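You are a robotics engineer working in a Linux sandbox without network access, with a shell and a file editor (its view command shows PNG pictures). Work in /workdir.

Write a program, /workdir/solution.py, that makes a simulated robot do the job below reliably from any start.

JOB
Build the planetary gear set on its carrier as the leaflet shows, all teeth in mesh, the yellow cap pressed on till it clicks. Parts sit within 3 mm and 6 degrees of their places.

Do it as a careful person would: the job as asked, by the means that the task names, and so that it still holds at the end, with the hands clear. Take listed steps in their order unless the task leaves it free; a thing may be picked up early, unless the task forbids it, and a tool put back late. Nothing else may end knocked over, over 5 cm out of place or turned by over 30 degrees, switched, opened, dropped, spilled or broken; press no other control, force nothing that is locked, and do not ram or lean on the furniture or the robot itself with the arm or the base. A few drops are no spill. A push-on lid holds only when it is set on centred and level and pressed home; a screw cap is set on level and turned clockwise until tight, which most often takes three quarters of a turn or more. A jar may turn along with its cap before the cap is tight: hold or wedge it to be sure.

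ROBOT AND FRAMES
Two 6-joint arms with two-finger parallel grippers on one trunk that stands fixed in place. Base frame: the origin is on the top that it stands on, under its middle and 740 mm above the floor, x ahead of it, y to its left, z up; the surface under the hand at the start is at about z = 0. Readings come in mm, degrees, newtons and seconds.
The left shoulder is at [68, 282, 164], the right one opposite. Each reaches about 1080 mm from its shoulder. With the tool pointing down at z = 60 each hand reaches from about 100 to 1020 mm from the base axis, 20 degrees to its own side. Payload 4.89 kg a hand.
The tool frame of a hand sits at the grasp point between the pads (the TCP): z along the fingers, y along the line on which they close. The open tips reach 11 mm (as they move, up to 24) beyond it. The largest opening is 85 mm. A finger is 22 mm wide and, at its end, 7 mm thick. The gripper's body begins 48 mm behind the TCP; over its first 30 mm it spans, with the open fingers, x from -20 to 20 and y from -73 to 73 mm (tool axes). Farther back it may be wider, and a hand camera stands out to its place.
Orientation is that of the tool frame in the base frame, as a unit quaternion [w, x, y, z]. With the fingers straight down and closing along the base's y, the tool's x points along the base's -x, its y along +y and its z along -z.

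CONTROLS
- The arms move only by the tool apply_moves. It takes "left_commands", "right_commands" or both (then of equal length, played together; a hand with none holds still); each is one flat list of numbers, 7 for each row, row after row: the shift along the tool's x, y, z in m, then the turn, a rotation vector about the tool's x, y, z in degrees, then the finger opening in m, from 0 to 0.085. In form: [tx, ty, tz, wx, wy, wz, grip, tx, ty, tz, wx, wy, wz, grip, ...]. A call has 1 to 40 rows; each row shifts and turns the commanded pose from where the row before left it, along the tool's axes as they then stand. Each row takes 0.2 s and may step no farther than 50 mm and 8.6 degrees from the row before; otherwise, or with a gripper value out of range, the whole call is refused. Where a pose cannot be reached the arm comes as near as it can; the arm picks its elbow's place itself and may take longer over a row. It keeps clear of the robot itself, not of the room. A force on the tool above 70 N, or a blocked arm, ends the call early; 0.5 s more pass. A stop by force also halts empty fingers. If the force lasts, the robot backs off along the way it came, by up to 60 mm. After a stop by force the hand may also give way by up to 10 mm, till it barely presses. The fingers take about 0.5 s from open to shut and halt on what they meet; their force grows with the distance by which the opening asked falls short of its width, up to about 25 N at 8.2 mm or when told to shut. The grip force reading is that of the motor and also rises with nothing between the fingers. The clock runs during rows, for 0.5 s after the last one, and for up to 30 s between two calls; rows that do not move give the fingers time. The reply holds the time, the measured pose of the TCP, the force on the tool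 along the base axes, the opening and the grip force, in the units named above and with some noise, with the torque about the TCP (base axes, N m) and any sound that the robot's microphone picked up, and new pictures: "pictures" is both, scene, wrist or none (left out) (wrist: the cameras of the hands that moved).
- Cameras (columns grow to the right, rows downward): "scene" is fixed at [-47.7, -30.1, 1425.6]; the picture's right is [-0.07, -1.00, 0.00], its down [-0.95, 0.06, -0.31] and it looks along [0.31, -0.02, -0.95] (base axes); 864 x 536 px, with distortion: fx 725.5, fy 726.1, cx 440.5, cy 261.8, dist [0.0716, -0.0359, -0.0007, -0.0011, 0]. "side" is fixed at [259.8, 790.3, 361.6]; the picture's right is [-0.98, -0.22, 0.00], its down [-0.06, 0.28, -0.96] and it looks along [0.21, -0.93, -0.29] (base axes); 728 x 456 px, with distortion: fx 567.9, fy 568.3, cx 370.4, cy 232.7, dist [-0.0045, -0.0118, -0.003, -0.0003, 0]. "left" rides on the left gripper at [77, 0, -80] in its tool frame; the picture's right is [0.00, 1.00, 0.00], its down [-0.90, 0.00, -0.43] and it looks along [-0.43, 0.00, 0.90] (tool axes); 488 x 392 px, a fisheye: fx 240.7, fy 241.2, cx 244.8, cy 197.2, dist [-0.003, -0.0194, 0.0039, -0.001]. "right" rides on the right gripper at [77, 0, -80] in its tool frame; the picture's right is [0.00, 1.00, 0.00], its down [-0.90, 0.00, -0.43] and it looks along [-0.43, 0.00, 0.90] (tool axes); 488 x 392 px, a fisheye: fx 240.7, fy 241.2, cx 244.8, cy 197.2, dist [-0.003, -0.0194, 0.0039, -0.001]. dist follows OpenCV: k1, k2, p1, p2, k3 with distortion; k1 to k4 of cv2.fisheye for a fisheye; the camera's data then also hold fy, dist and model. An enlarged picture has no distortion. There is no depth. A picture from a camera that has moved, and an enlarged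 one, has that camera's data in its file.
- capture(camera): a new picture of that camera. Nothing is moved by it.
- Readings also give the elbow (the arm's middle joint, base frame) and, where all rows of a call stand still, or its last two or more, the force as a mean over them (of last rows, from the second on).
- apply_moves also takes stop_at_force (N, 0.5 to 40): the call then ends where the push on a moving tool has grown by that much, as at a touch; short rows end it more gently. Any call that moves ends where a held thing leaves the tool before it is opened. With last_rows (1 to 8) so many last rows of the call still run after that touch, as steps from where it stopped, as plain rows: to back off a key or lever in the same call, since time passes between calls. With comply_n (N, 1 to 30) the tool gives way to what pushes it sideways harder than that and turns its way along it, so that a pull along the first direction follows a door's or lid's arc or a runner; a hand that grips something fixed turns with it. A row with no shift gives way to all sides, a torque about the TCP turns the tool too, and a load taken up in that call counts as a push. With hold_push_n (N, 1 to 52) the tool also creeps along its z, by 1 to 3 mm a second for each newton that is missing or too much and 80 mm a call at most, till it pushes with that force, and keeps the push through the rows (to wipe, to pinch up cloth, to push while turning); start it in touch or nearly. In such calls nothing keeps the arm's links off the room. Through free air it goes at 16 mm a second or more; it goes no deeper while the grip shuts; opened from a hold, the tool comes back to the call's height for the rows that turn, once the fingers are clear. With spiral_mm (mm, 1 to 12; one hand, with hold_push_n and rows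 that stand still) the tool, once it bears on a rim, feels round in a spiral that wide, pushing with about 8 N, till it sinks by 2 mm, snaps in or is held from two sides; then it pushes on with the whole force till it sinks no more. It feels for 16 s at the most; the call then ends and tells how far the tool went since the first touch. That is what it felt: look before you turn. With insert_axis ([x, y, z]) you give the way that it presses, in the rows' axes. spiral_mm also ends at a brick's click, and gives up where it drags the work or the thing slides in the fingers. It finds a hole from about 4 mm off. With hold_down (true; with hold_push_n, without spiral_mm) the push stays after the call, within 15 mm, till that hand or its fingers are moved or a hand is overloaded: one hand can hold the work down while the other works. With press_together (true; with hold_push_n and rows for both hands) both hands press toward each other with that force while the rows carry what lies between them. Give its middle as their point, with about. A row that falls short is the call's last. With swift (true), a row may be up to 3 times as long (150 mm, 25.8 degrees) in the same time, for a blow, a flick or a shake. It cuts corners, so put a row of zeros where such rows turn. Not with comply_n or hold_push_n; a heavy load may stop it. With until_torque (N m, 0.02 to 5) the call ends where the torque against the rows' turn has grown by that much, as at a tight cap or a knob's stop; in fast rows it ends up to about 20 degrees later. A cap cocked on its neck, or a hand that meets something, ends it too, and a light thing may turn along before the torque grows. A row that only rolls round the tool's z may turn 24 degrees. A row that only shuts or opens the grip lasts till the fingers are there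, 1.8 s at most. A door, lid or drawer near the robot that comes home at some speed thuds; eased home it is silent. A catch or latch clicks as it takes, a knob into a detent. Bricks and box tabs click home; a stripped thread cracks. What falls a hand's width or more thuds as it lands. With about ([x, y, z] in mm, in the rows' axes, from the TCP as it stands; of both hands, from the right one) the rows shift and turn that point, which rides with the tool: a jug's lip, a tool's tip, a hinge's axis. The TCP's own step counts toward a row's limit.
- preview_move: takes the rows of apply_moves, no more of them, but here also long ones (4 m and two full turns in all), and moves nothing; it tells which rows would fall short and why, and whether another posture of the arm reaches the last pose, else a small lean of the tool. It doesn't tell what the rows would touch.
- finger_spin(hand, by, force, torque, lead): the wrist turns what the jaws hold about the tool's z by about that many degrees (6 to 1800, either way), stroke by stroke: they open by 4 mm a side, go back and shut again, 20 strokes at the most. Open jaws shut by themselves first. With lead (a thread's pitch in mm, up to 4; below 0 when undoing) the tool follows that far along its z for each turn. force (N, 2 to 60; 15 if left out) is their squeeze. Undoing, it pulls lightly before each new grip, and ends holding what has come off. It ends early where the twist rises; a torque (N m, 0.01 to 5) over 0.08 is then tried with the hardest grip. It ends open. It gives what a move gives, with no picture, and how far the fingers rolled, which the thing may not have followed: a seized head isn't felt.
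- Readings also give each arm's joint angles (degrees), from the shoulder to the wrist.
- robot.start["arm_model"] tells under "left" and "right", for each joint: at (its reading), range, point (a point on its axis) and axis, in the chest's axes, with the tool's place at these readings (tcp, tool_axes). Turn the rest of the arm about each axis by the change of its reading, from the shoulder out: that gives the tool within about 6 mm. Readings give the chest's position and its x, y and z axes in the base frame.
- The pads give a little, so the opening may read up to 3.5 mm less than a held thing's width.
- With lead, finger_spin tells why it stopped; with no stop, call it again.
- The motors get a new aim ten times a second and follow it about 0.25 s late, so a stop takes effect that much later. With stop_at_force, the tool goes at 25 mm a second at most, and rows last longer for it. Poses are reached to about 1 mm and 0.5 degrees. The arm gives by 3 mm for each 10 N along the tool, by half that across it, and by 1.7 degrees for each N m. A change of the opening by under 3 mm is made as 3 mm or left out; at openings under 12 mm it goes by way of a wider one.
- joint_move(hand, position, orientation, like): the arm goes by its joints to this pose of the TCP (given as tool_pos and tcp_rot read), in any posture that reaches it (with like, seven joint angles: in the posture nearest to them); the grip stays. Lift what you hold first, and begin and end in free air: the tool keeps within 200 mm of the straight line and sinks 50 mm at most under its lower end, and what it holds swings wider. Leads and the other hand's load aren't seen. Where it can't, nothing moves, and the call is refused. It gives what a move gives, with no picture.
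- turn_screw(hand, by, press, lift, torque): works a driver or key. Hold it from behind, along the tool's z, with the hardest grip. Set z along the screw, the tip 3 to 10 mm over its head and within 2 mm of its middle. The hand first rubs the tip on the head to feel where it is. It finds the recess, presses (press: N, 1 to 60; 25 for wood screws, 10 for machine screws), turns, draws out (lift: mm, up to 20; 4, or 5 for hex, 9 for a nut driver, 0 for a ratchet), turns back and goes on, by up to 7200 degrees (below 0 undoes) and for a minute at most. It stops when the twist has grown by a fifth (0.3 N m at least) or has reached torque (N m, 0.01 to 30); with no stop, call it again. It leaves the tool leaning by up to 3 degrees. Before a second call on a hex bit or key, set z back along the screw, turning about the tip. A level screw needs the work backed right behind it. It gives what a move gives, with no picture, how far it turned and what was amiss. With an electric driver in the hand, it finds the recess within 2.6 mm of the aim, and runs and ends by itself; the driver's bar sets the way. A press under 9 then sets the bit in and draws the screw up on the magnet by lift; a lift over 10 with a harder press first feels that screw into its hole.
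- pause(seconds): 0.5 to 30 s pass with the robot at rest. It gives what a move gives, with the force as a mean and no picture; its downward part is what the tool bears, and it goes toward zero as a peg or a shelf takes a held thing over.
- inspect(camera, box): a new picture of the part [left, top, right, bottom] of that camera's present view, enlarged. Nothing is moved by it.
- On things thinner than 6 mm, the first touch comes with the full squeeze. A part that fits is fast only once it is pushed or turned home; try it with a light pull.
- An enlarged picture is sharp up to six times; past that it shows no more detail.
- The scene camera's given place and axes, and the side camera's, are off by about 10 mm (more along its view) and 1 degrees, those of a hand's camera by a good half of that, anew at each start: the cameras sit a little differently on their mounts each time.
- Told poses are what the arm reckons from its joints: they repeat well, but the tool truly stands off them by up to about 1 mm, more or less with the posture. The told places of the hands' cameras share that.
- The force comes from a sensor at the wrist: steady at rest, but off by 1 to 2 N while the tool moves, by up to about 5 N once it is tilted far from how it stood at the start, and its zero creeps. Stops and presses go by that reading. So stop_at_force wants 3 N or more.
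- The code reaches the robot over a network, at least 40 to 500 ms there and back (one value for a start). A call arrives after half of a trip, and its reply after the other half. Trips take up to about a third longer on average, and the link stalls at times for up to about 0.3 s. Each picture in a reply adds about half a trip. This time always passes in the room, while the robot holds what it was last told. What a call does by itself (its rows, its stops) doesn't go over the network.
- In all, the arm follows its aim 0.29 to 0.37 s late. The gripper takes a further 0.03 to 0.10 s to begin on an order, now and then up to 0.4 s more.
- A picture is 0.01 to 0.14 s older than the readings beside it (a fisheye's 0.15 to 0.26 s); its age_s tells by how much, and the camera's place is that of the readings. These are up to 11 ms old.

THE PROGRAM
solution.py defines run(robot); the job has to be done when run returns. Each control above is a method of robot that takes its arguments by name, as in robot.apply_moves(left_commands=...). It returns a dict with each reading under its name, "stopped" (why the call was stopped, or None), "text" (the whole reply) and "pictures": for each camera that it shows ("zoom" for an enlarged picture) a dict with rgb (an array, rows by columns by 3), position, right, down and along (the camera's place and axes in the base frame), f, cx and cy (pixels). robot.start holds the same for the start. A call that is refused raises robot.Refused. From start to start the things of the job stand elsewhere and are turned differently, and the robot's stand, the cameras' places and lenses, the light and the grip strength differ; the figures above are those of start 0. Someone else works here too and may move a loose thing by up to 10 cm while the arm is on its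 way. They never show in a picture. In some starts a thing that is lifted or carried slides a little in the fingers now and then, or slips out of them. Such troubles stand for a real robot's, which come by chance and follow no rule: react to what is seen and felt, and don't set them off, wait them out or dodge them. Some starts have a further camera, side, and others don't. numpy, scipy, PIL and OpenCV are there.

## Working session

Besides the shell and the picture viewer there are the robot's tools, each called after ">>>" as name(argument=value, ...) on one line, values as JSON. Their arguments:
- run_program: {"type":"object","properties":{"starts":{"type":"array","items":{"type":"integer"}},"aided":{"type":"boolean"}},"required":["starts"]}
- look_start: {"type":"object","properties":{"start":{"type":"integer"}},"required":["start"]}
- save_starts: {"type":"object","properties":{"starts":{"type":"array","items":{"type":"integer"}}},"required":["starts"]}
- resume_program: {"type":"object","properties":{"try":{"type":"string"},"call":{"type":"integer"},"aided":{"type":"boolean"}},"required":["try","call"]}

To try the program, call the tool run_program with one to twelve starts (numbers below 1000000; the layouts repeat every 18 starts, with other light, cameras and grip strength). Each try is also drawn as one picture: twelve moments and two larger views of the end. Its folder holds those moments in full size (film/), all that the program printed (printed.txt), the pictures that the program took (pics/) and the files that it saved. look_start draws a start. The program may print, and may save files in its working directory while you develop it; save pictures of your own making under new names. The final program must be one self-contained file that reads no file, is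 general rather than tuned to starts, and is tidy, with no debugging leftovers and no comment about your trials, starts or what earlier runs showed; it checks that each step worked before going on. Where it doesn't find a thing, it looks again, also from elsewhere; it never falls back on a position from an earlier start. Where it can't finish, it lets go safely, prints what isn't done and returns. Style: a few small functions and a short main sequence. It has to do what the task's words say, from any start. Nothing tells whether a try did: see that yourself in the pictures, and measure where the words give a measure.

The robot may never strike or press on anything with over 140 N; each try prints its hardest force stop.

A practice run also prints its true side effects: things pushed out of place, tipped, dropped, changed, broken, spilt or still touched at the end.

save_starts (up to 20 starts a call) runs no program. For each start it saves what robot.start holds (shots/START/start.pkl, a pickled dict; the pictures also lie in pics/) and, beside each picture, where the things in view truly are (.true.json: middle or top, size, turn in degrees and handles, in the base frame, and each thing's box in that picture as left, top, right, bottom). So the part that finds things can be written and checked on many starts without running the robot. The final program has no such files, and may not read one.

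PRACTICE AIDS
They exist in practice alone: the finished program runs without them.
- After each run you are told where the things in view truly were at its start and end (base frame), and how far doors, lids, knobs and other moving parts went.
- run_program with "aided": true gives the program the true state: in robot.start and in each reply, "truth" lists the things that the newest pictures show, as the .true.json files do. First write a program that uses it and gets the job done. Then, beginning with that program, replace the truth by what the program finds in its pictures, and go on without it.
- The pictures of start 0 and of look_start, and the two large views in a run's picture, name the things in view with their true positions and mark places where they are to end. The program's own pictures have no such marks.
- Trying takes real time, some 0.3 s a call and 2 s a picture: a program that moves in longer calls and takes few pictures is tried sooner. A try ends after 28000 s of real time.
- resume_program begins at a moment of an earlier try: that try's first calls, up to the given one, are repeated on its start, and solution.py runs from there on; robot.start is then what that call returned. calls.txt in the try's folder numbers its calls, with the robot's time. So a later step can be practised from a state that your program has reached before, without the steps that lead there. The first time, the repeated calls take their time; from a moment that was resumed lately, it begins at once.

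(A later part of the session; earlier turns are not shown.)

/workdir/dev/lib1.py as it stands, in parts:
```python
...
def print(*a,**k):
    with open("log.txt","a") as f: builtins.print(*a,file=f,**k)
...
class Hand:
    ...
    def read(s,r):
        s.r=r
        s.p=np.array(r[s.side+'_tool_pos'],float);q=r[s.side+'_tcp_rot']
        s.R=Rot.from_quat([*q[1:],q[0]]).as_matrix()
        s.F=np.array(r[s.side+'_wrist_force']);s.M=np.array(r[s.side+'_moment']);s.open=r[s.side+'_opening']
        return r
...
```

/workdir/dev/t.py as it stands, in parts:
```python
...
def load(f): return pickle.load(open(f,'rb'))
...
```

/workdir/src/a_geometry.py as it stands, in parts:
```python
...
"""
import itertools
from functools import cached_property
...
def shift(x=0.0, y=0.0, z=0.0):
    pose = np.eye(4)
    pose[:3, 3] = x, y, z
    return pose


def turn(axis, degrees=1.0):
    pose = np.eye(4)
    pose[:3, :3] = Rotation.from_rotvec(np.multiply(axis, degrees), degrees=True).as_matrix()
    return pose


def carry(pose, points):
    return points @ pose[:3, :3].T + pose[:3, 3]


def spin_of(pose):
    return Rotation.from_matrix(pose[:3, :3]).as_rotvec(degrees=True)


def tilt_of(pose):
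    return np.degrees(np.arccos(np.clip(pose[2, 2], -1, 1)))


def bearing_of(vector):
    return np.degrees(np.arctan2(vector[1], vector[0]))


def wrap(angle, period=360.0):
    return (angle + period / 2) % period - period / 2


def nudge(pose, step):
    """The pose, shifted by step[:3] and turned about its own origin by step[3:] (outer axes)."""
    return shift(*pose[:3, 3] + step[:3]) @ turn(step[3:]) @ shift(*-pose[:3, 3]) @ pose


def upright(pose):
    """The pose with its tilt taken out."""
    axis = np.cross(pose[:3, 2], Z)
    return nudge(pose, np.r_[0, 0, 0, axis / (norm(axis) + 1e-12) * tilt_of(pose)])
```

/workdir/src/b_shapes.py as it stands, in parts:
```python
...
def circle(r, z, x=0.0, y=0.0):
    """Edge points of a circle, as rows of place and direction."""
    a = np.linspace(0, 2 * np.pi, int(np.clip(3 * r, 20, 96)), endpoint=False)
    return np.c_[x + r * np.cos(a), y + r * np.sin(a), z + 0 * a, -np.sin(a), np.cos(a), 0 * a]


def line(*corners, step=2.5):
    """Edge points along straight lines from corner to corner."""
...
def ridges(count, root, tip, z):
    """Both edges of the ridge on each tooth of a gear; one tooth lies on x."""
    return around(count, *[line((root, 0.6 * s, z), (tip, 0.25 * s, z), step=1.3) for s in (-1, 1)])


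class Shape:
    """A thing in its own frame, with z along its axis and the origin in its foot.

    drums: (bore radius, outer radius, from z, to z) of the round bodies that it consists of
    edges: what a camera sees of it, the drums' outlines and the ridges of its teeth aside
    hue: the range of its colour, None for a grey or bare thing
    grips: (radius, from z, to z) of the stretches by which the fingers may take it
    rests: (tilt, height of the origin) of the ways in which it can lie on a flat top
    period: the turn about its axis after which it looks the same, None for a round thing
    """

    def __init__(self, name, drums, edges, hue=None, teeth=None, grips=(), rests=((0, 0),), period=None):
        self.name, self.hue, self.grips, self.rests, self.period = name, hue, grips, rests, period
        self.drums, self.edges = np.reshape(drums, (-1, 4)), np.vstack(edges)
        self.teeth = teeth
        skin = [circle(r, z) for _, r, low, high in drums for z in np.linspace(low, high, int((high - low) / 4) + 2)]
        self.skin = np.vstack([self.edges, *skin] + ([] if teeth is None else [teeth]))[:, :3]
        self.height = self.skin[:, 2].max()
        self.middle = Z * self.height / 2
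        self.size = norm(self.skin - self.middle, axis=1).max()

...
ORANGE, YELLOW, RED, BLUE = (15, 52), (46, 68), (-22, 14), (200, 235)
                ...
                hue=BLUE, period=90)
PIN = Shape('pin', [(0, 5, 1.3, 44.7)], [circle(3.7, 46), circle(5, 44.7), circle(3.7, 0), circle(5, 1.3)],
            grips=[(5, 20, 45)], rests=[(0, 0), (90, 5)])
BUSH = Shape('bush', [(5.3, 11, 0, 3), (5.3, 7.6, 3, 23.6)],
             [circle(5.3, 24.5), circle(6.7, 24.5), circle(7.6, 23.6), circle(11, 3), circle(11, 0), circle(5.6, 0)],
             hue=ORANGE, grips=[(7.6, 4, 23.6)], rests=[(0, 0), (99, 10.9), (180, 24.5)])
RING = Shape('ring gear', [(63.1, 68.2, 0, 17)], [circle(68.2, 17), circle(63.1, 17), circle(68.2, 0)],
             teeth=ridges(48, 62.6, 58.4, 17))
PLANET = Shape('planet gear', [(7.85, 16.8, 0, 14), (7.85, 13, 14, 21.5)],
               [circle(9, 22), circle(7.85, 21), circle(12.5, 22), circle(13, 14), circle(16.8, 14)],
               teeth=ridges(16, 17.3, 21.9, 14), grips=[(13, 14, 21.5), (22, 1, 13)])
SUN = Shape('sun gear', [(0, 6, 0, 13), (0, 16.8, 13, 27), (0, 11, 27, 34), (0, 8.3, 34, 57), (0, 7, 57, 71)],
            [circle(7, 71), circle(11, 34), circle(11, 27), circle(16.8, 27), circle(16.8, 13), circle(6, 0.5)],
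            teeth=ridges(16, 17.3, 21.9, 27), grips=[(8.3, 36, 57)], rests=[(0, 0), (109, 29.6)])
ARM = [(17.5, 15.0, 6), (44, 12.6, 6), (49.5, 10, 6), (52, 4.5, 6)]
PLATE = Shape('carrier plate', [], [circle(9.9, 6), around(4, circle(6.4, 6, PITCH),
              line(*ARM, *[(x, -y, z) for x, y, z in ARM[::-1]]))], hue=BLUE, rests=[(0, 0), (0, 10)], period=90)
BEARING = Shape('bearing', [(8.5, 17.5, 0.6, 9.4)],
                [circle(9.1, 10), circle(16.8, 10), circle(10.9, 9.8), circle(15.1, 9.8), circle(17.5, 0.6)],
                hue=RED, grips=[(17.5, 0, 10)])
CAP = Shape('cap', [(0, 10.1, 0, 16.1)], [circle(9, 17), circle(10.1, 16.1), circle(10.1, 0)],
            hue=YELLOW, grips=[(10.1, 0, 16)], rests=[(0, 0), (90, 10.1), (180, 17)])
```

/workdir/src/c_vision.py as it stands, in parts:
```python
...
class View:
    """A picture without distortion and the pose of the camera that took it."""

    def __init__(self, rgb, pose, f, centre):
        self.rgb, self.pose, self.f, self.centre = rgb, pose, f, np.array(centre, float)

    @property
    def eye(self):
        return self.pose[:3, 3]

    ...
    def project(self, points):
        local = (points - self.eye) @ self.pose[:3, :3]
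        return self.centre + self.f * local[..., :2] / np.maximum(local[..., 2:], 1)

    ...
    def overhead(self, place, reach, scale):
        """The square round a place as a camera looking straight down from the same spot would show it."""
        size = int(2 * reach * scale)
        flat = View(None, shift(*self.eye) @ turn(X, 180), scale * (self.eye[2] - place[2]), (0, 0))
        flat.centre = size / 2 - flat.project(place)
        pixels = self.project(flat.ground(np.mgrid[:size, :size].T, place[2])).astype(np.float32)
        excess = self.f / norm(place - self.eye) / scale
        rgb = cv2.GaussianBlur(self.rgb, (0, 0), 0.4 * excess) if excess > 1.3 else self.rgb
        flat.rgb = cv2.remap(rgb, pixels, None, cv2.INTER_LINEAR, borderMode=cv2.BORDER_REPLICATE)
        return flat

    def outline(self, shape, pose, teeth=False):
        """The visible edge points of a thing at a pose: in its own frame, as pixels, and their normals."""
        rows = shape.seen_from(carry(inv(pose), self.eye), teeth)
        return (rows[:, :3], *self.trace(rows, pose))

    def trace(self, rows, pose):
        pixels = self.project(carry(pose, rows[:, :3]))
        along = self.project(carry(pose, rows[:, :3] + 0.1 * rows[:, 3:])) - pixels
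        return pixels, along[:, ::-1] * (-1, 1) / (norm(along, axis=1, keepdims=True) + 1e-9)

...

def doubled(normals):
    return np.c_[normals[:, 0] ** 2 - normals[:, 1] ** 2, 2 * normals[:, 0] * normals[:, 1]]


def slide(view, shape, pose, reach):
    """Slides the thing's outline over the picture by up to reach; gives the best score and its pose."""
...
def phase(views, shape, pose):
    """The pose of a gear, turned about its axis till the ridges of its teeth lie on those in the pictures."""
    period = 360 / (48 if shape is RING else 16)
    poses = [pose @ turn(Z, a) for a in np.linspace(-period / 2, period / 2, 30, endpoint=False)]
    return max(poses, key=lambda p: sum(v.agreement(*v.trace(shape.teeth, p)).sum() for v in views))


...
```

View /workdir/v/a.png

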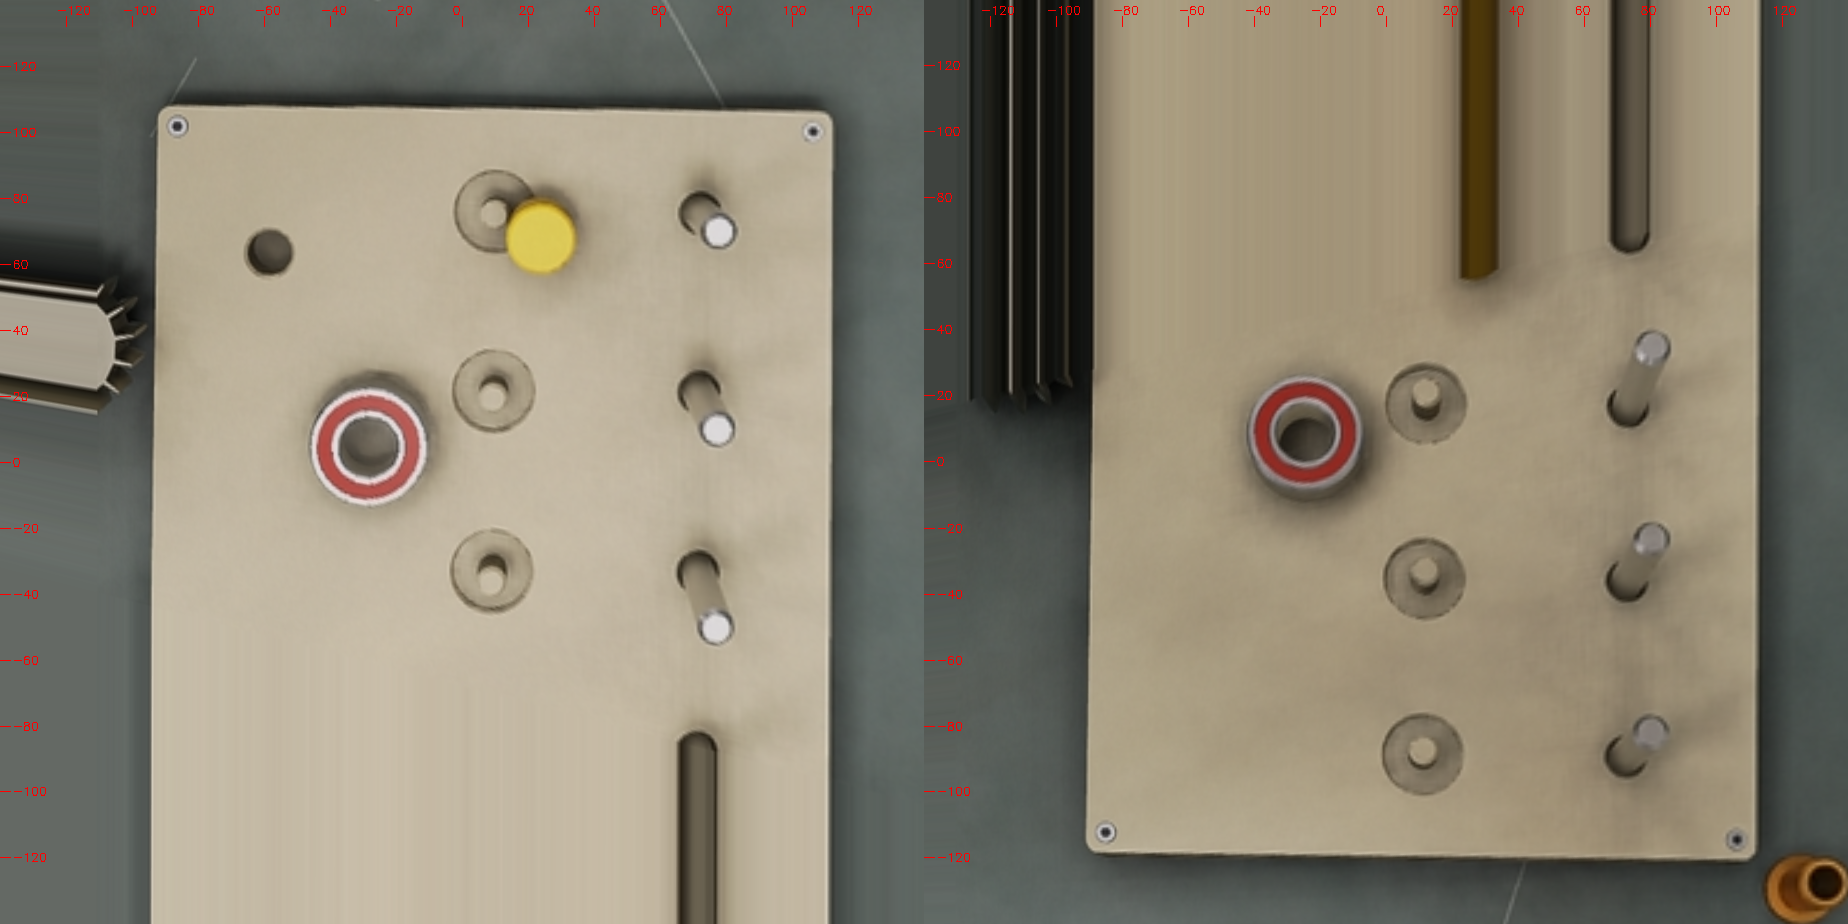

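View /workdir/v/b.png

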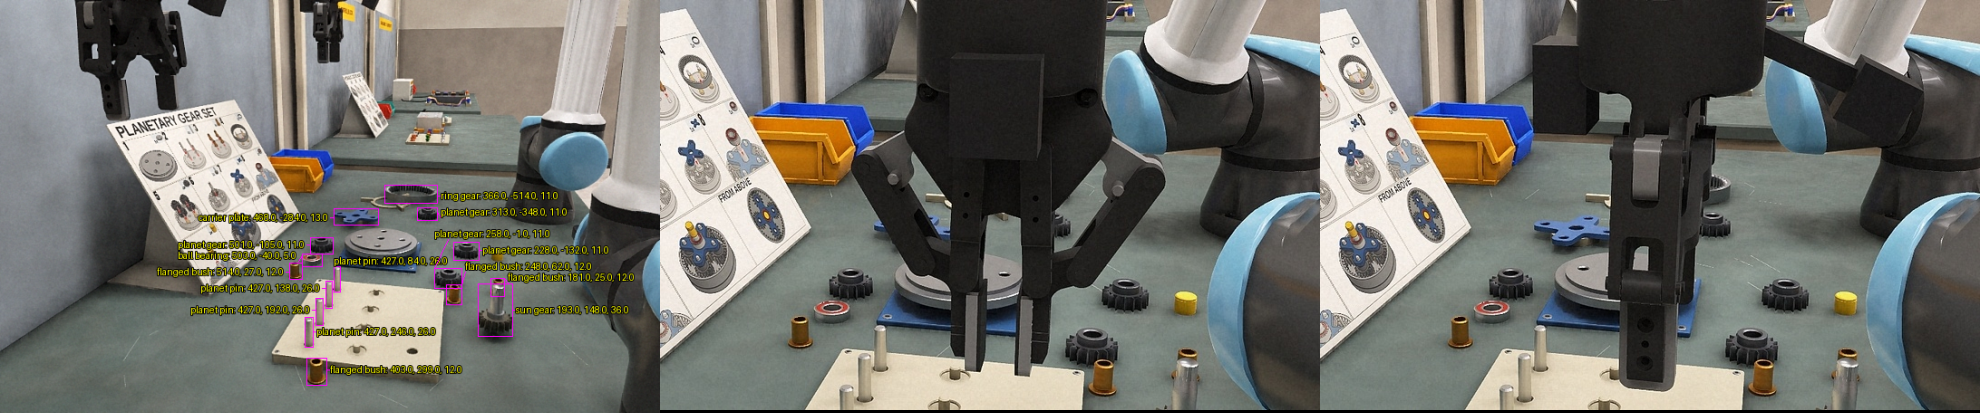

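```bash
cd /workdir; python3 - <<'E'
import re
s=open('src/b_shapes.py').read()
s=s.replace('''    grips: (radius, from z, to z) of the stretches by which the fingers may take it
''','''    grips: (width, from z, to z, distance from the axis) of the stretches by which the fingers may take it
''')
s=s.replace("grips=[(5, 20, 45)]","grips=[(10, 22, 45, 0)]").replace("grips=[(7.6, 4, 23.6)]","grips=[(15.2, 4, 23.6, 0)]")
s=s.replace("teeth=ridges(48, 62.6, 58.4, 17))","teeth=ridges(48, 62.6, 58.4, 17), grips=[(10.5, 4.5, 17, 63)], period=7.5)")
s=s.replace("grips=[(13, 14, 21.5), (22, 1, 13)])","grips=[(26, 14, 21.5, 0)], period=22.5)")
s=s.replace("grips=[(8.3, 36, 57)], rests=[(0, 0), (109, 29.6)])","grips=[(16.6, 38, 57, 0)], rests=[(0, 0), (109, 29.6)], period=22.5)")
s=s.replace("hue=BLUE, rests=[(0, 0), (0, 10)], period=90)","hue=BLUE, grips=[(56, 0, 6, 0)],\n              rests=[(0, 0), (0, 10)], period=90)")
s=s.replace("grips=[(17.5, 0, 10)]","grips=[(35, 0, 10, 0)]").replace("grips=[(10.1, 0, 16)]","grips=[(20.2, 2, 16, 0)]")
s=s.replace("period = 360 / (48 if shape is RING else 16)\n","")
s=s.replace('''PIN = Shape(''','''PIN_HOLES = [(62, y) for y in (-81, -27, 27, 81)]
BOARD = Shape('board', [], [line((102, 113, 12), (-102, 113, 12), (-102, -113, 12), (102, -113, 12), (102, 113, 12), step=5),
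                            circle(7, 12, -68, 69), *[circle(12.3, 12, 0, y) for _, y in PIN_HOLES]],
              body=[grid((-102, -113, 12), 204 * X, 226 * Y, 5), *[circle(4, 21, 0, y)[:, :3] for _, y in PIN_HOLES]])
SLOPE = np.array([0.53, 0, 0.85])
LEAFLET = Shape('leaflet', [], [line(210 * Y + 60 * SLOPE, 210 * Y, -210 * Y, -210 * Y + 60 * SLOPE, step=3)],
                body=[grid(-215 * Y, 430 * Y, 305 * SLOPE, 9), grid(-215 * Y + 305 * SLOPE, 430 * Y, 200 * X, 18),
                      *[grid(215 * s * Y, 305 * SLOPE, 120 * X, 15) for s in (-1, 1)]])
PIN = Shape(''')
s=s.replace('''class Shape:''','''def grid(corner, one, other, step):
    """Points all over the parallelogram that two sides span from a corner."""
    a, b = (np.linspace(0, 1, int(norm(side) / step) + 2) for side in (one, other))
    return (corner + a[:, None, None] * one + b[:, None] * other).reshape(-1, 3)


class Shape:''')
s=s.replace("rests=((0, 0),), period=None):","rests=((0, 0),), period=None, body=()):")
s=s.replace('''        self.skin = np.vstack([self.edges, *skin] + ([] if teeth is None else [teeth]))[:, :3]
''','''        self.skin = np.vstack([rows[:, :3] for rows in (self.edges, teeth, *skin, *body) if rows is not None])
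''')
open('src/b_shapes.py','w').write(s)
s=open('src/c_vision.py').read()
s=s.replace("""    period = 360 / (48 if shape is RING else 16)
    poses = [pose @ turn(Z, a) for a in np.linspace(-period / 2, period / 2, 30, endpoint=False)]""","""    poses = [pose @ turn(Z, shape.period * k / 30) for k in range(-15, 15)]""")
s=s.replace("""    def __init__(self, rgb, pose, f, centre):
        self.rgb, self.pose, self.f, self.centre = rgb, pose, f, np.array(centre, float)
""","""    def __init__(self, rgb, pose, f, centre, gripper=None):
        self.rgb, self.pose, self.f, self.centre, self.gripper = rgb, pose, f, np.array(centre, float), gripper
""")
s=s.replace("""scale * (self.eye[2] - place[2]), (0, 0))""","""scale * (self.eye[2] - place[2]), (0, 0), self.gripper)""")
s=s.replace("""        return (rows[:, :3], *self.trace(rows, pose))
""","""        if self.gripper:
            rows = rows[~self.gripper.hides(carry(pose, rows[:, :3]), self.eye)]
        return (rows[:, :3], *self.trace(rows, pose))
""")
s=s.replace('''def doubled(normals):''','''def camera_pose(picture):
    pose = shift(*picture['position'])
    pose[:3, :3] = Rotation.from_matrix(np.transpose([picture[k] for k in ('right', 'down', 'along')])).as_matrix()
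    return pose


def enlarge(robot, camera, box, mount=np.eye(4), gripper=None):
    picture = robot.inspect(camera=camera, box=[int(v) for v in box])['pictures']['zoom']
    return View(picture['rgb'], camera_pose(picture) @ mount, picture['f'], (picture['cx'], picture['cy']), gripper)


def doubled(normals):''')
open('src/c_vision.py','w').write(s)
E
cat > src/d_arm.py <<'E'
# ---------------------------------------------------------------- the arms

DOWN = turn(Y, 180)


class Trouble(Exception):
    """A step did not come out as it should."""


def tip_length(opening):
    """How far the fingertips reach beyond the tool's origin."""
    return np.interp(opening, [20, 25, 35, 45, 55, 70, 85], [24, 23.6, 22.7, 21.4, 19.8, 15.9, 10.7])


class Gripper:
    """The hand at a pose as a set of boxes, with the fingers anywhere between two openings."""

    def __init__(self, pose, shut, opened=0.0, load=None):
        tip, inner, outer = tip_length(shut), shut / 2, max(shut, opened) / 2
        finger = [(11, outer + 8, tip - 8, tip), (11, outer + 14, tip - 37, tip - 8),
                  (18, outer + 32, tip - 55, tip - 37), (20, 73, -85, tip - 55)]
        boxes = [((-x, s * inner, back), (x, s * y, front)) for x, y, back, front in finger for s in (-1, 1)]
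        boxes += [((-20, -45, -85), (20, 45, -48)), ((-60, -45, -150), (45, 45, -78)),
                  ((45, -22, -125), (102, 22, -70)), ((-60, -60, -300), (60, 60, -150))]
        if load is not None:
            boxes.append((load.min(axis=0), load.max(axis=0)))
        boxes = np.array(boxes, float)
        self.pose, self.centres, self.halves = pose, boxes.mean(axis=1), abs(boxes[:, 1] - boxes[:, 0]) / 2

    def lowest(self):
        return (carry(self.pose, self.centres)[:, 2] - self.halves @ abs(self.pose[2, :3])).min()

    def room(self, points, ahead=0.8, most=20.0):
        """The gap across the tool to the nearest of the points that lie level with a box or just ahead of it."""
        local = carry(inv(self.pose), points)
        local = local[(abs(local[:, :2]) < 160).all(axis=1) & (local[:, 2] < (self.centres + self.halves)[:, 2].max() + ahead)]
        gaps = abs(local[:, None] - self.centres) - self.halves
        return norm(np.maximum(gaps[gaps[..., 2] < ahead][:, :2], 0), axis=1).min(initial=most)

    def hides(self, points, eye):
        """Which of the points lie behind a finger, or next to its outline, as seen from the eye."""
        start, rays = carry(inv(self.pose), eye), (points - eye) @ self.pose[:3, :3] + 1e-9
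        ends = [(self.centres[:6] + s * (self.halves[:6] + 0.6) - start) / rays[:, None] for s in (-1, 1)]
        enter, leave = np.minimum(*ends).max(axis=2), np.maximum(*ends).min(axis=2)
        return ((enter < leave) & (enter < 1.03)).any(axis=1)


class Arm:
    """One arm with its gripper and its camera."""

    def __init__(self, robot, side):
        self.robot, self.side = robot, side
        self.note(robot.start)
        self.aim, self.grip = self.pose, 85.0
        self.base = np.array(robot.start['arm_model'][side]['joints'][0]['point'][:2]) + robot.start['chest position'][:2]
        self.lens = robot.start['pictures'][side]
        self.camera, self.mount = inv(self.pose) @ camera_pose(self.lens), np.eye(4)
        self.rest = shift(self.base[0] + 400, self.base[1], 340) @ DOWN

    def note(self, reply):
        self.reply, self.opening = reply, reply[self.side + '_opening']
        self.force = np.array(reply[self.side + '_wrist_force'], float)
        self.pose = shift(*reply[self.side + '_tool_pos'])
        self.pose[:3, :3] = Rotation.from_quat(np.roll(reply[self.side + '_tcp_rot'], -1)).as_matrix()

    def rows(self, poses):
        steps = [inv(a) @ b for a, b in zip([self.aim, *poses], poses)]
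        return {self.side + '_commands': [float(v) for s in steps for v in (*s[:3, 3] / 1000, *spin_of(s), self.grip / 1000)]}

    def reaches(self, *poses):
        text = self.robot.preview_move(**self.rows(poses))['text']
        log('   preview', text) if 'short' in text else None  #dev
        return 'short' not in text

    def move(self, *goals, step=40.0, still=1, **options):
        """Goes straight from goal to goal; tells whether it got there without being stopped."""
        poses = [self.aim]
        for goal in goals:
            start, way, spin = poses[-1], goal[:3, 3] - poses[-1][:3, 3], spin_of(goal @ inv(poses[-1]))
            count = int(max(norm(way) / step, norm(spin) / 8)) + 1
            poses += [nudge(start, np.r_[way, spin] * (k + 1) / count) for k in range(count)]
        poses = poses[1:] + poses[-1:] * still
        for k in range(0, len(poses), 40):
            begin, batch = self.aim, poses[k:k + 40]
            self.note(self.robot.apply_moves(**self.rows(batch), **options))
            self.aim = batch[-1]
            miss = np.r_[self.pose[:3, 3] - self.aim[:3, 3], spin_of(self.pose @ inv(self.aim))]
            log('   %s t%.0f' % (self.side[0], self.reply['time_s']), self.pose[:3, 3], 'miss', miss, 'F', self.force, 'M', self.reply[self.side + '_moment'], 'open', self.opening, self.reply[self.side + '_gripper_force'], self.reply['stopped'] or '', odd(self.reply))  #dev
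            if self.reply['stopped'] or norm(miss) > 4:
                self.aim = self.pose
                return False
        return True

    def settle(self):
        """In free air, lets the reckoned aim follow where the hand really is."""
        self.aim = nudge(self.aim, 0.5 * np.r_[self.pose[:3, 3] - self.aim[:3, 3], spin_of(self.pose @ inv(self.aim))])

    def set_grip(self, opening):
        self.grip = float(np.clip(opening, 0, 85))
        self.move(still=4)

    def look(self, place, radius):
        """An enlarged picture of what lies within a radius of a place."""
        x, y, z = carry(inv(self.pose @ self.camera @ self.mount), place)
        height, width = self.lens['rgb'].shape[:2]
        half = min(self.lens['f'] * np.arctan(radius / norm([x, y, z])), 150)
        middle = self.lens['f'] * np.arctan2(np.hypot(x, y), z) * np.array([x, y]) / (np.hypot(x, y) + 1e-9)
        middle = np.clip(middle + (self.lens['cx'], self.lens['cy']), half, (width - 1 - half, height - 1 - half))
        return enlarge(self.robot, self.side, (*middle - half, *middle + half), self.mount, Gripper(self.pose, self.opening))

    def heading(self, pose):
        """How far the hand is turned about the vertical from facing away from the arm's base."""
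        return wrap(bearing_of(upright(pose @ DOWN)[:3, 0]) - bearing_of(pose[:2, 3] - self.base))

    def facing(self, place, heading):
        """The pose at a place with the fingers straight down and this heading."""
        return shift(*place) @ turn(Z, heading + bearing_of(place[:2] - self.base)) @ DOWN

    def can_take(self, pose):
        """Whether the wrist keeps well within its range, and far enough from the base, at this pose."""
        wrist = norm(carry(pose, -242 * Z)[:2] - self.base)
        return 225 < wrist < 800 and abs(self.heading(pose)) < 135

    def route(self, goal, height):
        """Poses that lead from the aim up to a height, across round the arm's base, and to just over the goal."""
        ends = [shift(z=max(0, height - pose[2, 3])) @ pose for pose in (self.aim, goal)]
        headings = [self.heading(pose) for pose in ends]
        leans = [spin_of(inv(self.facing(pose[:3, 3], h)) @ pose) for pose, h in zip(ends, headings)]
        nearest = min(260, *[norm(pose[:2, 3] - self.base) for pose in ends])
        way = ends[1][:3, 3] - ends[0][:3, 3]
        count = int(max(norm(way) / 36, (abs(headings[1] - headings[0]) + norm(leans[1] - leans[0])) / 7)) + 2
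        poses = []
        for t in np.linspace(0, 1, count):
            place = ends[0][:3, 3] + t * way
            place[:2] = self.base + (place[:2] - self.base) * max(1, nearest / norm(place[:2] - self.base))
            poses.append(self.facing(place, np.interp(t, (0, 1), headings)) @ turn(leans[0] + t * (leans[1] - leans[0])))
        return poses

    def travel(self, goal, obstacles, load=None):
        """Goes to the goal on the lowest way that clears the obstacles."""
        for height in np.arange(max(self.aim[2, 3], goal[2, 3]), 430, 20):
            poses = self.route(goal, height)
            hands = [Gripper(pose, min(self.grip, self.opening), max(self.grip, self.opening), load) for pose in poses]
            if all(hand.room(obstacles, ahead=10) > 6 for hand in hands):
                break
        if not self.move(*poses, goal, still=2):
            raise Trouble(f'the {self.side} hand was held up on its way')
        self.settle()


E
python3 - <<'E'
import pickle
s=pickle.load(open('/workdir/shots/0/start.pkl','rb'))
print(s.keys()); print(s['arm_model']); 
E
```

```text
dict_keys(['stopped', 'text', 'time_s', 'left_tool_pos', 'left_tcp_rot', 'left_wrist_force', 'left_moment', 'left_opening', 'left_gripper_force', 'left_joint angles', 'left_elbow', 'right_tool_pos', 'right_tcp_rot', 'right_wrist_force', 'right_moment', 'right_opening', 'right_gripper_force', 'right_joint angles', 'right_elbow', 'chest position', 'chest axes', 'pictures', 'arm_model'])
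{'left': {'at': [-3.27, 2.61, 0.0, 91.57, 94.15, 89.98, -3.31], 'range': [[-170.0, 170.0], [-95.0, 112.0], [0.0, 0.0], [2.0, 164.0], [-66.0, 273.0], [-170.0, 170.0], [-175.0, 175.0]], 'point': [[60.0, 420.0, 0.0], [67.9, 282.2, 0.0], [67.9, 282.2, 0.0], [79.7, 414.1, 424.6], [470.0, 436.4, 396.0], [477.3, 309.6, 396.0], [577.1, 315.3, 296.0]], 'axis': [[0.0, 0.0, -1.0], [-0.057, 0.9984, 0.0], [0.0, 0.0, 0.0], [-0.057, 0.9984, 0.0], [0.057, -0.9984, 0.0], [0.9984, 0.057, -0.0004], [0.0004, 0.0003, 1.0]], 'slides': [False, False, False, False, False, False, False], 'tcp': [577.0, 315.2, 154.0], 'tool_axes': [[-1.0, 0.0007, 0.0004], [0.0007, 1.0, -0.0003], [-0.0004, -0.0003, -1.0]]}, 'right': {'at': [7.01, -2.67, 0.0, 91.04, 88.45, 90.0, 7.08], 'range': [[-170.0, 170.0], [-95.0, 112.0], [0.0, 0.0], [2.0, 164.0], [-66.0, 273.0], [-170.0, 170.0], [-175.0, 175.0]], 'point': [[60.0, -420.0, 0.0], [43.1, -283.0, 0.0], [43.1, -283.0, 0.0], [39.5, -415.5, 424.6], [428.4, -367.6, 435.7], [412.9, -241.6, 435.7], [512.3, -229.3, 335.8]], 'axis': [[0.0, 0.0, 1.0], [-0.1221, 0.9925, 0.0], [0.0, 0.0, 0.0], [-0.1221, 0.9925, 0.0], [0.1221, -0.9925, 0.0], [-0.9925, -0.1221, -0.0014], [0.0014, 0.0001, -1.0]], 'slides': [False, False, False, False, False, False, False], 'tcp': [512.5, -229.3, 193.8], 'tool_axes': [[-1.0, 0.0012, -0.0014], [0.0012, 1.0, 0.0001], [0.0014, 0.0001, -1.0]]}}
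```

```bash
cd /workdir; sed -i "s/np.array(robot.start\['arm_model'\]\[side\]\['joints'\]\[0\]\['point'\]\[:2\]) + robot/np.array(robot.start['arm_model'][side]['point'][0][:2]) + robot/" src/d_arm.py
sed -i 's/^import itertools/import heapq\nimport itertools/' src/a_geometry.py
cat > src/e_plan.py <<'E'
# ---------------------------------------------------------------- choosing how to hold a part

class Thing:
    """A thing of the job and where it was last seen."""

    def __init__(self, shape, pose):
        self.shape, self.pose, self.fitted = shape, pose, False

    @property
    def middle(self):
        return carry(self.pose, self.shape.middle)

    @property
    def skin(self):
        return carry(self.pose, self.shape.skin)


def skins(things, but=None):
    return np.vstack([thing.skin for thing in things if thing is not but])


def cheapest(options, surcharge):
    """Goes through (cost, option) pairs by rising total cost; the surcharge is only reckoned when it matters."""
    heap = [(cost, k, False, option) for k, (cost, option) in enumerate(options)]
    heapq.heapify(heap)
    while heap:
        cost, k, final, option = heapq.heappop(heap)
        if final:
            yield cost, option
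        elif np.isfinite(extra := surcharge(option)):
            heapq.heappush(heap, (cost + extra, k, True, option))


def crowding(tool, width, obstacles, floor=0.0):
    """A cost that grows as the open fingers get near to something, and is infinite where they would touch it."""
    hand = Gripper(tool, width, width + 2 * GAP)
    if hand.lowest() < floor + 0.9 or Gripper(tool, width).lowest(first=4) < floor + 6:
        return np.inf
    room = hand.room(obstacles, most=10)
    return 6 * (1 - room / 10) ** 2 if room > 1 else np.inf


def pad_settings(shape, lean):
    """(cost, width, tool pose in the part's frame) of the ways to put the pads on a part with this lean of the tool."""
    sine = np.sin(np.radians(lean))
    for width, low, high, offset in shape.grips:
        for across in (0, -4, 4, -7, 7) if lean else (0,):
            for z in np.arange(low + 1 + 11 * abs(sine) + across * sine, high - 3.9, 2.5):
                overlap = min(high - z, (11 - across * np.sign(lean)) / (abs(sine) + 1e-6))
                yield (abs(across) / 7 + 12 / overlap, width,
                       shift(0, offset, z) @ DOWN @ turn(Y, lean) @ shift(-across, 0, -tip_length(width)))


def releases(arm, shape, hold, width, seat, obstacles):
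    """(cost, tool pose) of the ways to set a part, held at a pose in the tool, into its seat; the best comes first."""
    local = carry(inv(seat), obstacles)
    obstacles = obstacles[(norm(local[:, :2], axis=1) > width / 2 + 1) & (local[:, 2] > 0.5) & (norm(local, axis=1) < 400)]
    tools = [seat @ turn(Z, a) @ inv(hold) for a in np.arange(0, 360, shape.period or 15)]
    options = [((arm.heading(tool) / 90) ** 2, tool) for tool in tools if arm.can_take(tool)]
    return cheapest(options, lambda tool: crowding(tool, width, obstacles))


def grasps(arms, part, seat, obstacles):
    """(arm, width, tool pose) of the ways to take a part so that it can go into its seat; the best comes first."""
    shape, pose, floor = part.shape, part.pose, part.skin[:, 2].min()
    if shape.period and shape.grips[0][0] > 2 * shape.drums[:, 1].max(initial=0):
        sides = np.arange(45, 360, 90)
    elif shape is RING:
        sides = np.arange(0, 360, 15)
    else:
        sides = np.arange(0, 360, 10) + bearing_of(pose[2, :2])
    leans = (0,) if shape in (RING, PLATE) else (0, *range(-72, 0, 8), *range(8, 73, 8))
    settings = {lean: list(pad_settings(shape, lean)) for lean in leans}
    options = []
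    for side, lean in itertools.product(sides, leans):
        turned = pose @ turn(Z, side)
        slant = tilt_of(turned @ turn(Y, lean))
        for arm in arms if slant < 60 and settings[lean] else ():
            rough = turned @ settings[lean][0][2]
            if arm.can_take(rough):
                cost = abs(lean) / 8 + slant / 16 + (arm.heading(rough) / 90) ** 2 + norm(pose[:2, 3] - arm.base) / 100
                options += [(cost + extra, (arm, width, turned @ tool, (lean, k)))
                            for k, (extra, width, tool) in enumerate(settings[lean])]
    near, at_seat = obstacles[norm(obstacles[:, :2] - pose[:2, 3], axis=1) < 400], {}

    def surcharge(option):
        arm, width, tool, setting = option
        cost = crowding(tool, width, near, floor)
        if np.isfinite(cost) and (arm, setting) not in at_seat:
            at_seat[arm, setting] = next(releases(arm, shape, inv(tool) @ pose, width, seat, obstacles), (np.inf,))[0]
        return cost + at_seat.get((arm, setting), 0)

    return (option[:3] for _, option in cheapest(options, surcharge))


E
python3 - <<'E'
s=open('/workdir/src/d_arm.py').read()
s=s.replace('''    def lowest(self):
        return (carry(self.pose, self.centres)[:, 2] - self.halves @ abs(self.pose[2, :3])).min()''','''    def lowest(self, first=0):
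        return (carry(self.pose, self.centres)[:, 2] - self.halves @ abs(self.pose[2, :3]))[first:].min()''')
s=s.replace("DOWN = turn(Y, 180)\n","DOWN = turn(Y, 180)\nGAP = 4.0\n")
open('/workdir/src/d_arm.py','w').write(s)
E
cat > dev/head.py <<'E'
import builtins, pickle, time
np.set_printoptions(precision=2, suppress=True, linewidth=220)
def log(*a):
    with open('log.txt', 'a') as f: builtins.print(*a, file=f)
def odd(r):
    return [l for l in r['text'].split('\n') if not l.startswith(('left_', 'right_', 'time', 'chest', 'stopped', 'head')) and 'allow' not in l] or ''
def desc(p): return '%s tilt %.1f yaw %.1f' % (p[:3, 3], tilt_of(p), bearing_of(upright(p)[:3, 0]))
SHOT = [0]
def shot(name, v, items=(), keep=True):
    SHOT[0] += 1; name = 'p%03d_%s' % (SHOT[0], name.replace(' ', '_'))
    im = v.rgb[:, :, ::-1].copy()
    if keep:
        g = v.gripper
        pickle.dump(dict(jpg=cv2.imencode('.jpg', im, [cv2.IMWRITE_JPEG_QUALITY, 97])[1], pose=v.pose, f=v.f, centre=v.centre, gripper=g and vars(g), items=[(s.name, p) for s, p in items]), open(name + '.pkl', 'wb'))
    for sh, pose in items:
        for u in v.outline(sh, pose, True)[1]:
            if np.abs(u).max() < 5000: cv2.circle(im, tuple(np.round(u * 16).astype(int)), 12, (255, 0, 255), -1, cv2.LINE_AA, 4)
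    cv2.imwrite(name + '.jpg', im); log('   shot', name)
E
cat > dev/x1.py <<'E'
KIND={'planet pin':PIN,'flanged bush':BUSH,'ring gear':RING,'planet gear':PLANET,'sun gear':SUN,'carrier plate':PLATE,'ball bearing':BEARING}
def calibrate(arm, carrier, obstacles):
    views, seen = [], []
    for heading, lean, roll, far in ((0,0,0,230),(-80,10,0,200),(-40,-10,15,200),(0,22,0,190),(40,0,-15,200),(80,-10,0,230)):
        tool = arm.facing(carrier[:3,3], heading) @ turn(X, roll) @ turn(Y, lean)
        arm.travel(shift(z=34) @ tool @ shift(*-(arm.camera[:3,3] + far*np.array([-.26,0,.966]))), obstacles)
        view = arm.look(carry(carrier, 20*Z), 105)
        flat = view.overhead(carry(carrier, 20*Z), 130, 1.0)
        _, pose = max((slide(flat, CARRIER, shift(z=z) @ carrier, 25) for z in (-8,-4,0,4,8)), key=lambda r: r[0])
        score, pose = fit([view], CARRIER, pose, (9,9,9,3,3,3), (3,2,1.5,1,.7,.5,.5))
        log('cal', '%.2f'%score, desc(pose)); shot('cal', view, [(CARRIER, pose)])
        views.append(view); seen.append(view.outline(CARRIER, pose)[:2])
    def errors(q):
        mount, pose = shift(*q[:3]) @ turn(q[3:6]), nudge(carrier, np.r_[q[6:9],0,0,q[9]])
        e = [View(None, v.pose @ mount, v.f, v.centre).project(carry(pose, points)) - pixels for v, (points, pixels) in zip(views, seen)]
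        return np.r_[np.concatenate(e).ravel(), 3*pose[2,3]]
    r = least_squares(errors, np.zeros(10), loss='soft_l1'); q = r.x
    arm.mount = shift(*q[:3]) @ turn(q[3:6]); arm.carrier = nudge(carrier, np.r_[q[6:9],0,0,q[9]])
    log('mount', q[:6], desc(arm.carrier), 'rms %.2f'%np.sqrt(np.mean(r.fun**2)))

def sight(view, part, reach=12):
    sh = part.shape
    flat = view.overhead(part.middle, sh.size+reach+10, 2)
    yaws = [0] if not sh.period else np.arange(-.5,.5,1/3 if sh.teeth is not None else 1/30)*sh.period
    s, pose = max((slide(flat, sh, part.pose @ turn(Z,a), reach) for a in yaws), key=lambda r: r[0])
    s2, part.pose = fit([view], sh, pose, (5,5,.5,1,1,10) if sh is not RING else (5,5,3,3,3,10))
    log('sight', sh.name, '%.2f %.2f'%(s,s2), desc(part.pose)); shot(sh.name, view, [(sh, part.pose)])

def plan(arms, part, seat, obstacles):
    for arm, width, tool in itertools.islice(grasps(arms, part, seat, obstacles), 30):
        if arm.reaches(shift(z=60)@tool, tool): return arm, width, tool
    raise Trouble('no grasp')

def install(arms, things, part, local, entry):
    sh = part.shape; obstacles = skins(things, part)
    t=time.time(); arm, width, tool = plan(arms, part, arms[0].carrier @ local, obstacles)
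    log('PLAN', sh.name, arm.side, width, desc(tool@DOWN), '%.1fs'%(time.time()-t))
    for other in arms:
        if other is not arm and norm(other.aim-other.rest)>10: other.travel(other.rest, skins(things))
    arm.grip = 60 if sh is not RING else 85
    arm.travel(tool @ shift(-60, 0, -110), skins(things))
    v1 = arm.look(part.middle, max(50, sh.size+20)); sight(v1, part)
    arm, width, tool = plan([arm], part, arm.carrier @ local, obstacles)
    arm.grip = width+2*GAP
    arm.travel(tool @ shift(0, 0, -65), skins(things))
    v2 = arm.look(part.middle, max(45, sh.size+20)); sight(v2, part)
    s, part.pose = fit([v1, v2], sh, part.pose, (5,5,2,2,2,5)); log('both %.2f'%s, desc(part.pose))
    if tilt_of(part.pose) < 1.5: part.pose = upright(part.pose)
    arm, width, tool = plan([arm], part, arm.carrier @ local, obstacles)
    arm.travel(tool @ shift(0, 0, -65), obstacles) if norm(spin_of(inv(tool)@arm.aim))>3 else None
    arm.move(tool @ shift(0,0,-25)); arm.settle()
    arm.move(tool, step=5, stop_at_force=6)
    hold = inv(arm.pose) @ part.pose
    arm.set_grip(0)
    if sh is not RING: hold[1,3] -= carry(hold, sh.middle)[1]
    v = arm.look(carry(arm.pose@hold, sh.middle), max(40, sh.size+10)); s, p = fit([v], sh, arm.pose@hold, (1,1,1,2,2,3)); shot('gripped', v, [(sh,p)])
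    log('hold', desc(hold@DOWN), '| %.2f'%s, desc(inv(arm.pose)@p@DOWN))
    arm.move(shift(z=15)@arm.aim, step=10); arm.move(shift(z=25)@arm.aim)
    seat = arm.carrier @ local
    if sh is PLANET:
        ring = next(t for t in things if t.shape is RING); at = bearing_of(seat[:2,3]-ring.pose[:2,3])
        off = wrap(bearing_of(ring.pose[:3,0]) + 3.75 - at, 7.5)
        seat = shift(*seat[:3,3]) @ turn(Z, at + 3*off)
    if sh is SUN:
        offs=[]
        for t in things:
            if t.shape is PLANET:
                at = bearing_of(t.pose[:2,3]-seat[:2,3]); offs.append(at - (bearing_of(t.pose[:3,0]) + 11.25 - at - 180))
        log('sun phases', wrap(np.array(offs),22.5))
        seat = shift(*seat[:3,3]) @ turn(Z, np.degrees(np.angle(np.exp(16j*np.radians(offs)).mean()))/16)
    tool = next(releases(arm, sh, hold, width, seat, obstacles))[1]; seat = tool @ hold
    arm.travel(shift(z=entry+15) @ tool, obstacles, carry(hold, sh.skin))
    v = arm.look(carry(arm.pose@hold, sh.middle), max(45, sh.size+10)); s, p = fit([v], sh, arm.pose@hold, (1,1,1,2,2,3) if sh is not RING else (3,3,5,8,8,3), (3,2,1.5,1,.6,.4,.4)); shot('held', v, [(sh,p)])
    log('held %.2f'%s, desc(inv(arm.pose)@p@DOWN))
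    if sh is RING: hold = inv(arm.pose)@p; tool = seat@inv(hold)
    arm.move(shift(z=entry+4) @ tool); arm.settle()
    for k in range(4):
        arm.move(shift(z=-4) @ tool, step=3, stop_at_force=8 if sh is not CAP else 5)
        left = (inv(seat) @ arm.pose @ hold)[:3,3]; log('  down', left)
        if left[2] < 2.5 or sh is CAP: break
        v = arm.look(carry(arm.pose@hold, sh.middle), 70); shot('stuck', v)
        arm.move(still=2, hold_push_n=10, spiral_mm=3); arm.aim = arm.pose
        left = (inv(seat) @ arm.pose @ hold)[:3,3]; log('  spiral', left)
        if left[2] < 2.5: break
        tool = shift(*np.r_[(arm.pose-tool)[:2,3],0]) @ tool
    if sh is CAP:
        for f in (10,15,20,25,30):
            arm.move(shift(z=-12) @ tool, step=2, stop_at_force=f); log('  cap', (inv(seat) @ arm.pose @ hold)[:3,3])
    arm.set_grip(width+2*GAP)
    arm.move(arm.aim @ shift(z=-20), step=10); arm.move(arm.aim @ shift(z=-45), still=2)
    part.pose = seat; part.fitted=True
    v1 = arm.look(part.middle, max(50, sh.size+20)); 
    arm.grip=70; arm.move(arm.aim @ shift(-65, 0, -25), still=2); v2 = arm.look(part.middle, 85)
    s, part.pose = fit([v1,v2], sh, seat, (3,3,5,3,3,5), (3,2,1.5,1,.6,.4,.4)); log('PLACED %.2f'%s, sh.name, desc(inv(arm.carrier)@part.pose)); shot('placed', v1, [(sh,part.pose)]); shot('placed', v2, [(sh,part.pose)])
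    for t in things:
        if t.fitted and t.shape.teeth is not None:
            s, t.pose = fit([v2], t.shape, t.pose, (1,1,.3,.3,.3,5)); log('  gear %.2f'%s, t.shape.name, desc(inv(arm.carrier)@t.pose))

def run(robot):
    arms = [Arm(robot, s) for s in ('left', 'right')]
    for a in arms[::-1]: a.travel(a.rest, np.zeros((1,3)))
    T = {(t['name'], tuple(t['centre'])): t for t in robot.start['truth'] + robot.capture(camera='scene')['truth']}.values()
    things = [Thing(KIND[t['name']], shift(*t['centre'][:2], t['foot_top_z'][0] if t['name']!='ring gear' else 2) @ turn(Z, t['yaw'])) for t in T]
    carrier = shift(384,-100,0)
    things += [Thing(CAP, shift(171,-123,0)), Thing(CARRIER, carrier), Thing(BOARD, shift(365,165,0)), Thing(LEAFLET, shift(590,-75,0)@turn(Z,-3))]
    for a in arms:
        calibrate(a, carrier, skins(things)); a.travel(a.rest, skins(things))
    four = [shift(*carry(turn(Z,90*k), PITCH*X)) for k in range(4)]
    steps = [(PIN, f@shift(z=24), 10) for f in four] + [(BUSH, f@shift(z=34), 36) for f in four] + [(RING, shift(z=30), 8)] + [(PLANET, f@shift(z=37), 33) for f in four]
    steps += [(SUN, shift(z=24), 14), (PLATE, shift(z=59), 37), (BEARING, shift(z=65), 31), (CAP, shift(z=81), 15)]
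    for sh, local, entry in steps:
        part = next(t for t in things if t.shape is sh and not t.fitted)
        install(arms, things, part, local, entry)
    for a in arms: a.travel(a.rest, skins(things))
E
cat > mk.sh <<'E'
#!/bin/bash
# dev build: mk.sh extra files...
cd /workdir; cat src/[a-z]_*.py dev/head.py "$@" > solution.py; python3 -m py_compile solution.py
E
chmod +x mk.sh; ./mk.sh dev/x1.py
```

```text
(no output)
```

>>> run_program(starts=[0], aided=true)

```text
start 0: the program crashed; ended at 354 s after 216 calls; force stops 0; side effects: none; picture: runs/010_start0/film.png
truly, at the start (base frame, mm): planet pin middle [427.0, 246.0, 26.0], turned -90.0 degrees; flanged bush middle [403.0, 299.0, 12.0], turned 151.0 degrees; planet gear middle [501.0, -105.0, 11.0], turned 164.0 degrees; planet pin middle [427.0, 192.0, 26.0], turned -90.0 degrees; flanged bush middle [514.0, 27.0, 12.0], turned -74.0 degrees; planet gear middle [228.0, -132.0, 11.0], turned -2.0 degrees; planet pin middle [427.0, 138.0, 26.0], turned -90.0 degrees; flanged bush middle [181.0, 25.0, 12.0], turned 95.0 degrees; planet gear middle [313.0, -348.0, 11.0], turned -140.0 degrees; planet pin middle [427.0, 84.0, 26.0], turned -90.0 degrees; flanged bush middle [248.0, 62.0, 12.0], turned -112.0 degrees; planet gear middle [258.0, -1.0, 11.0], turned -165.0 degrees; ring gear middle [366.0, -514.0, 11.0], turned -146.0 degrees; sun gear middle [193.0, 148.0, 36.0], turned 118.0 degrees; carrier plate middle [468.0, -284.0, 13.0], turned -100.0 degrees; ball bearing middle [503.0, -40.0, 5.0], turned 11.0 degrees
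truly, at the end (base frame, mm): planet pin middle [425.0, -101.0, 46.0], turned -12.0 degrees; flanged bush middle [425.0, -101.0, 46.0], turned 173.0 degrees; planet gear middle [501.0, -105.0, 11.0], turned 164.0 degrees; planet pin middle [385.0, -60.0, 46.0], turned -120.0 degrees; flanged bush middle [384.0, -60.0, 46.0], turned -90.0 degrees; planet gear middle [228.0, -132.0, 11.0], turned -2.0 degrees; planet pin middle [345.0, -100.0, 46.0], turned -106.0 degrees; flanged bush middle [345.0, -100.0, 46.0], turned 105.0 degrees; planet gear middle [313.0, -348.0, 11.0], turned -140.0 degrees; planet pin middle [385.0, -140.0, 46.0], turned -115.0 degrees; flanged bush middle [247.0, 64.0, 12.0], turned -111.0 degrees; planet gear middle [258.0, -1.0, 11.0], turned -165.0 degrees; ring gear middle [366.0, -514.0, 11.0], turned -146.0 degrees; sun gear middle [193.0, 148.0, 36.0], turned 118.0 degrees; carrier plate middle [468.0, -284.0, 13.0], turned -100.0 degrees; ball bearing middle [503.0, -40.0, 5.0], turned 11.0 degrees
Traceback (most recent call last):
  File "solution.py", line 697, in run
    install(arms, things, part, local, entry)
    ~~~~~~~^^^^^^^^^^^^^^^^^^^^^^^^^^^^^^^^^^
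  File "solution.py", line 656, in install
    arm.travel(shift(z=entry+15) @ tool, obstacles, carry(hold, sh.skin))
    ~~~~~~~~~~^^^^^^^^^^^^^^^^^^^^^^^^^^^^^^^^^^^^^^^^^^^^^^^^^^^^^^^^^^^
  File "solution.py", line 468, in travel
    raise Trouble(f'the {self.side} hand was held up on its way')
<run_path>.Trouble: the left hand was held up on its way
```

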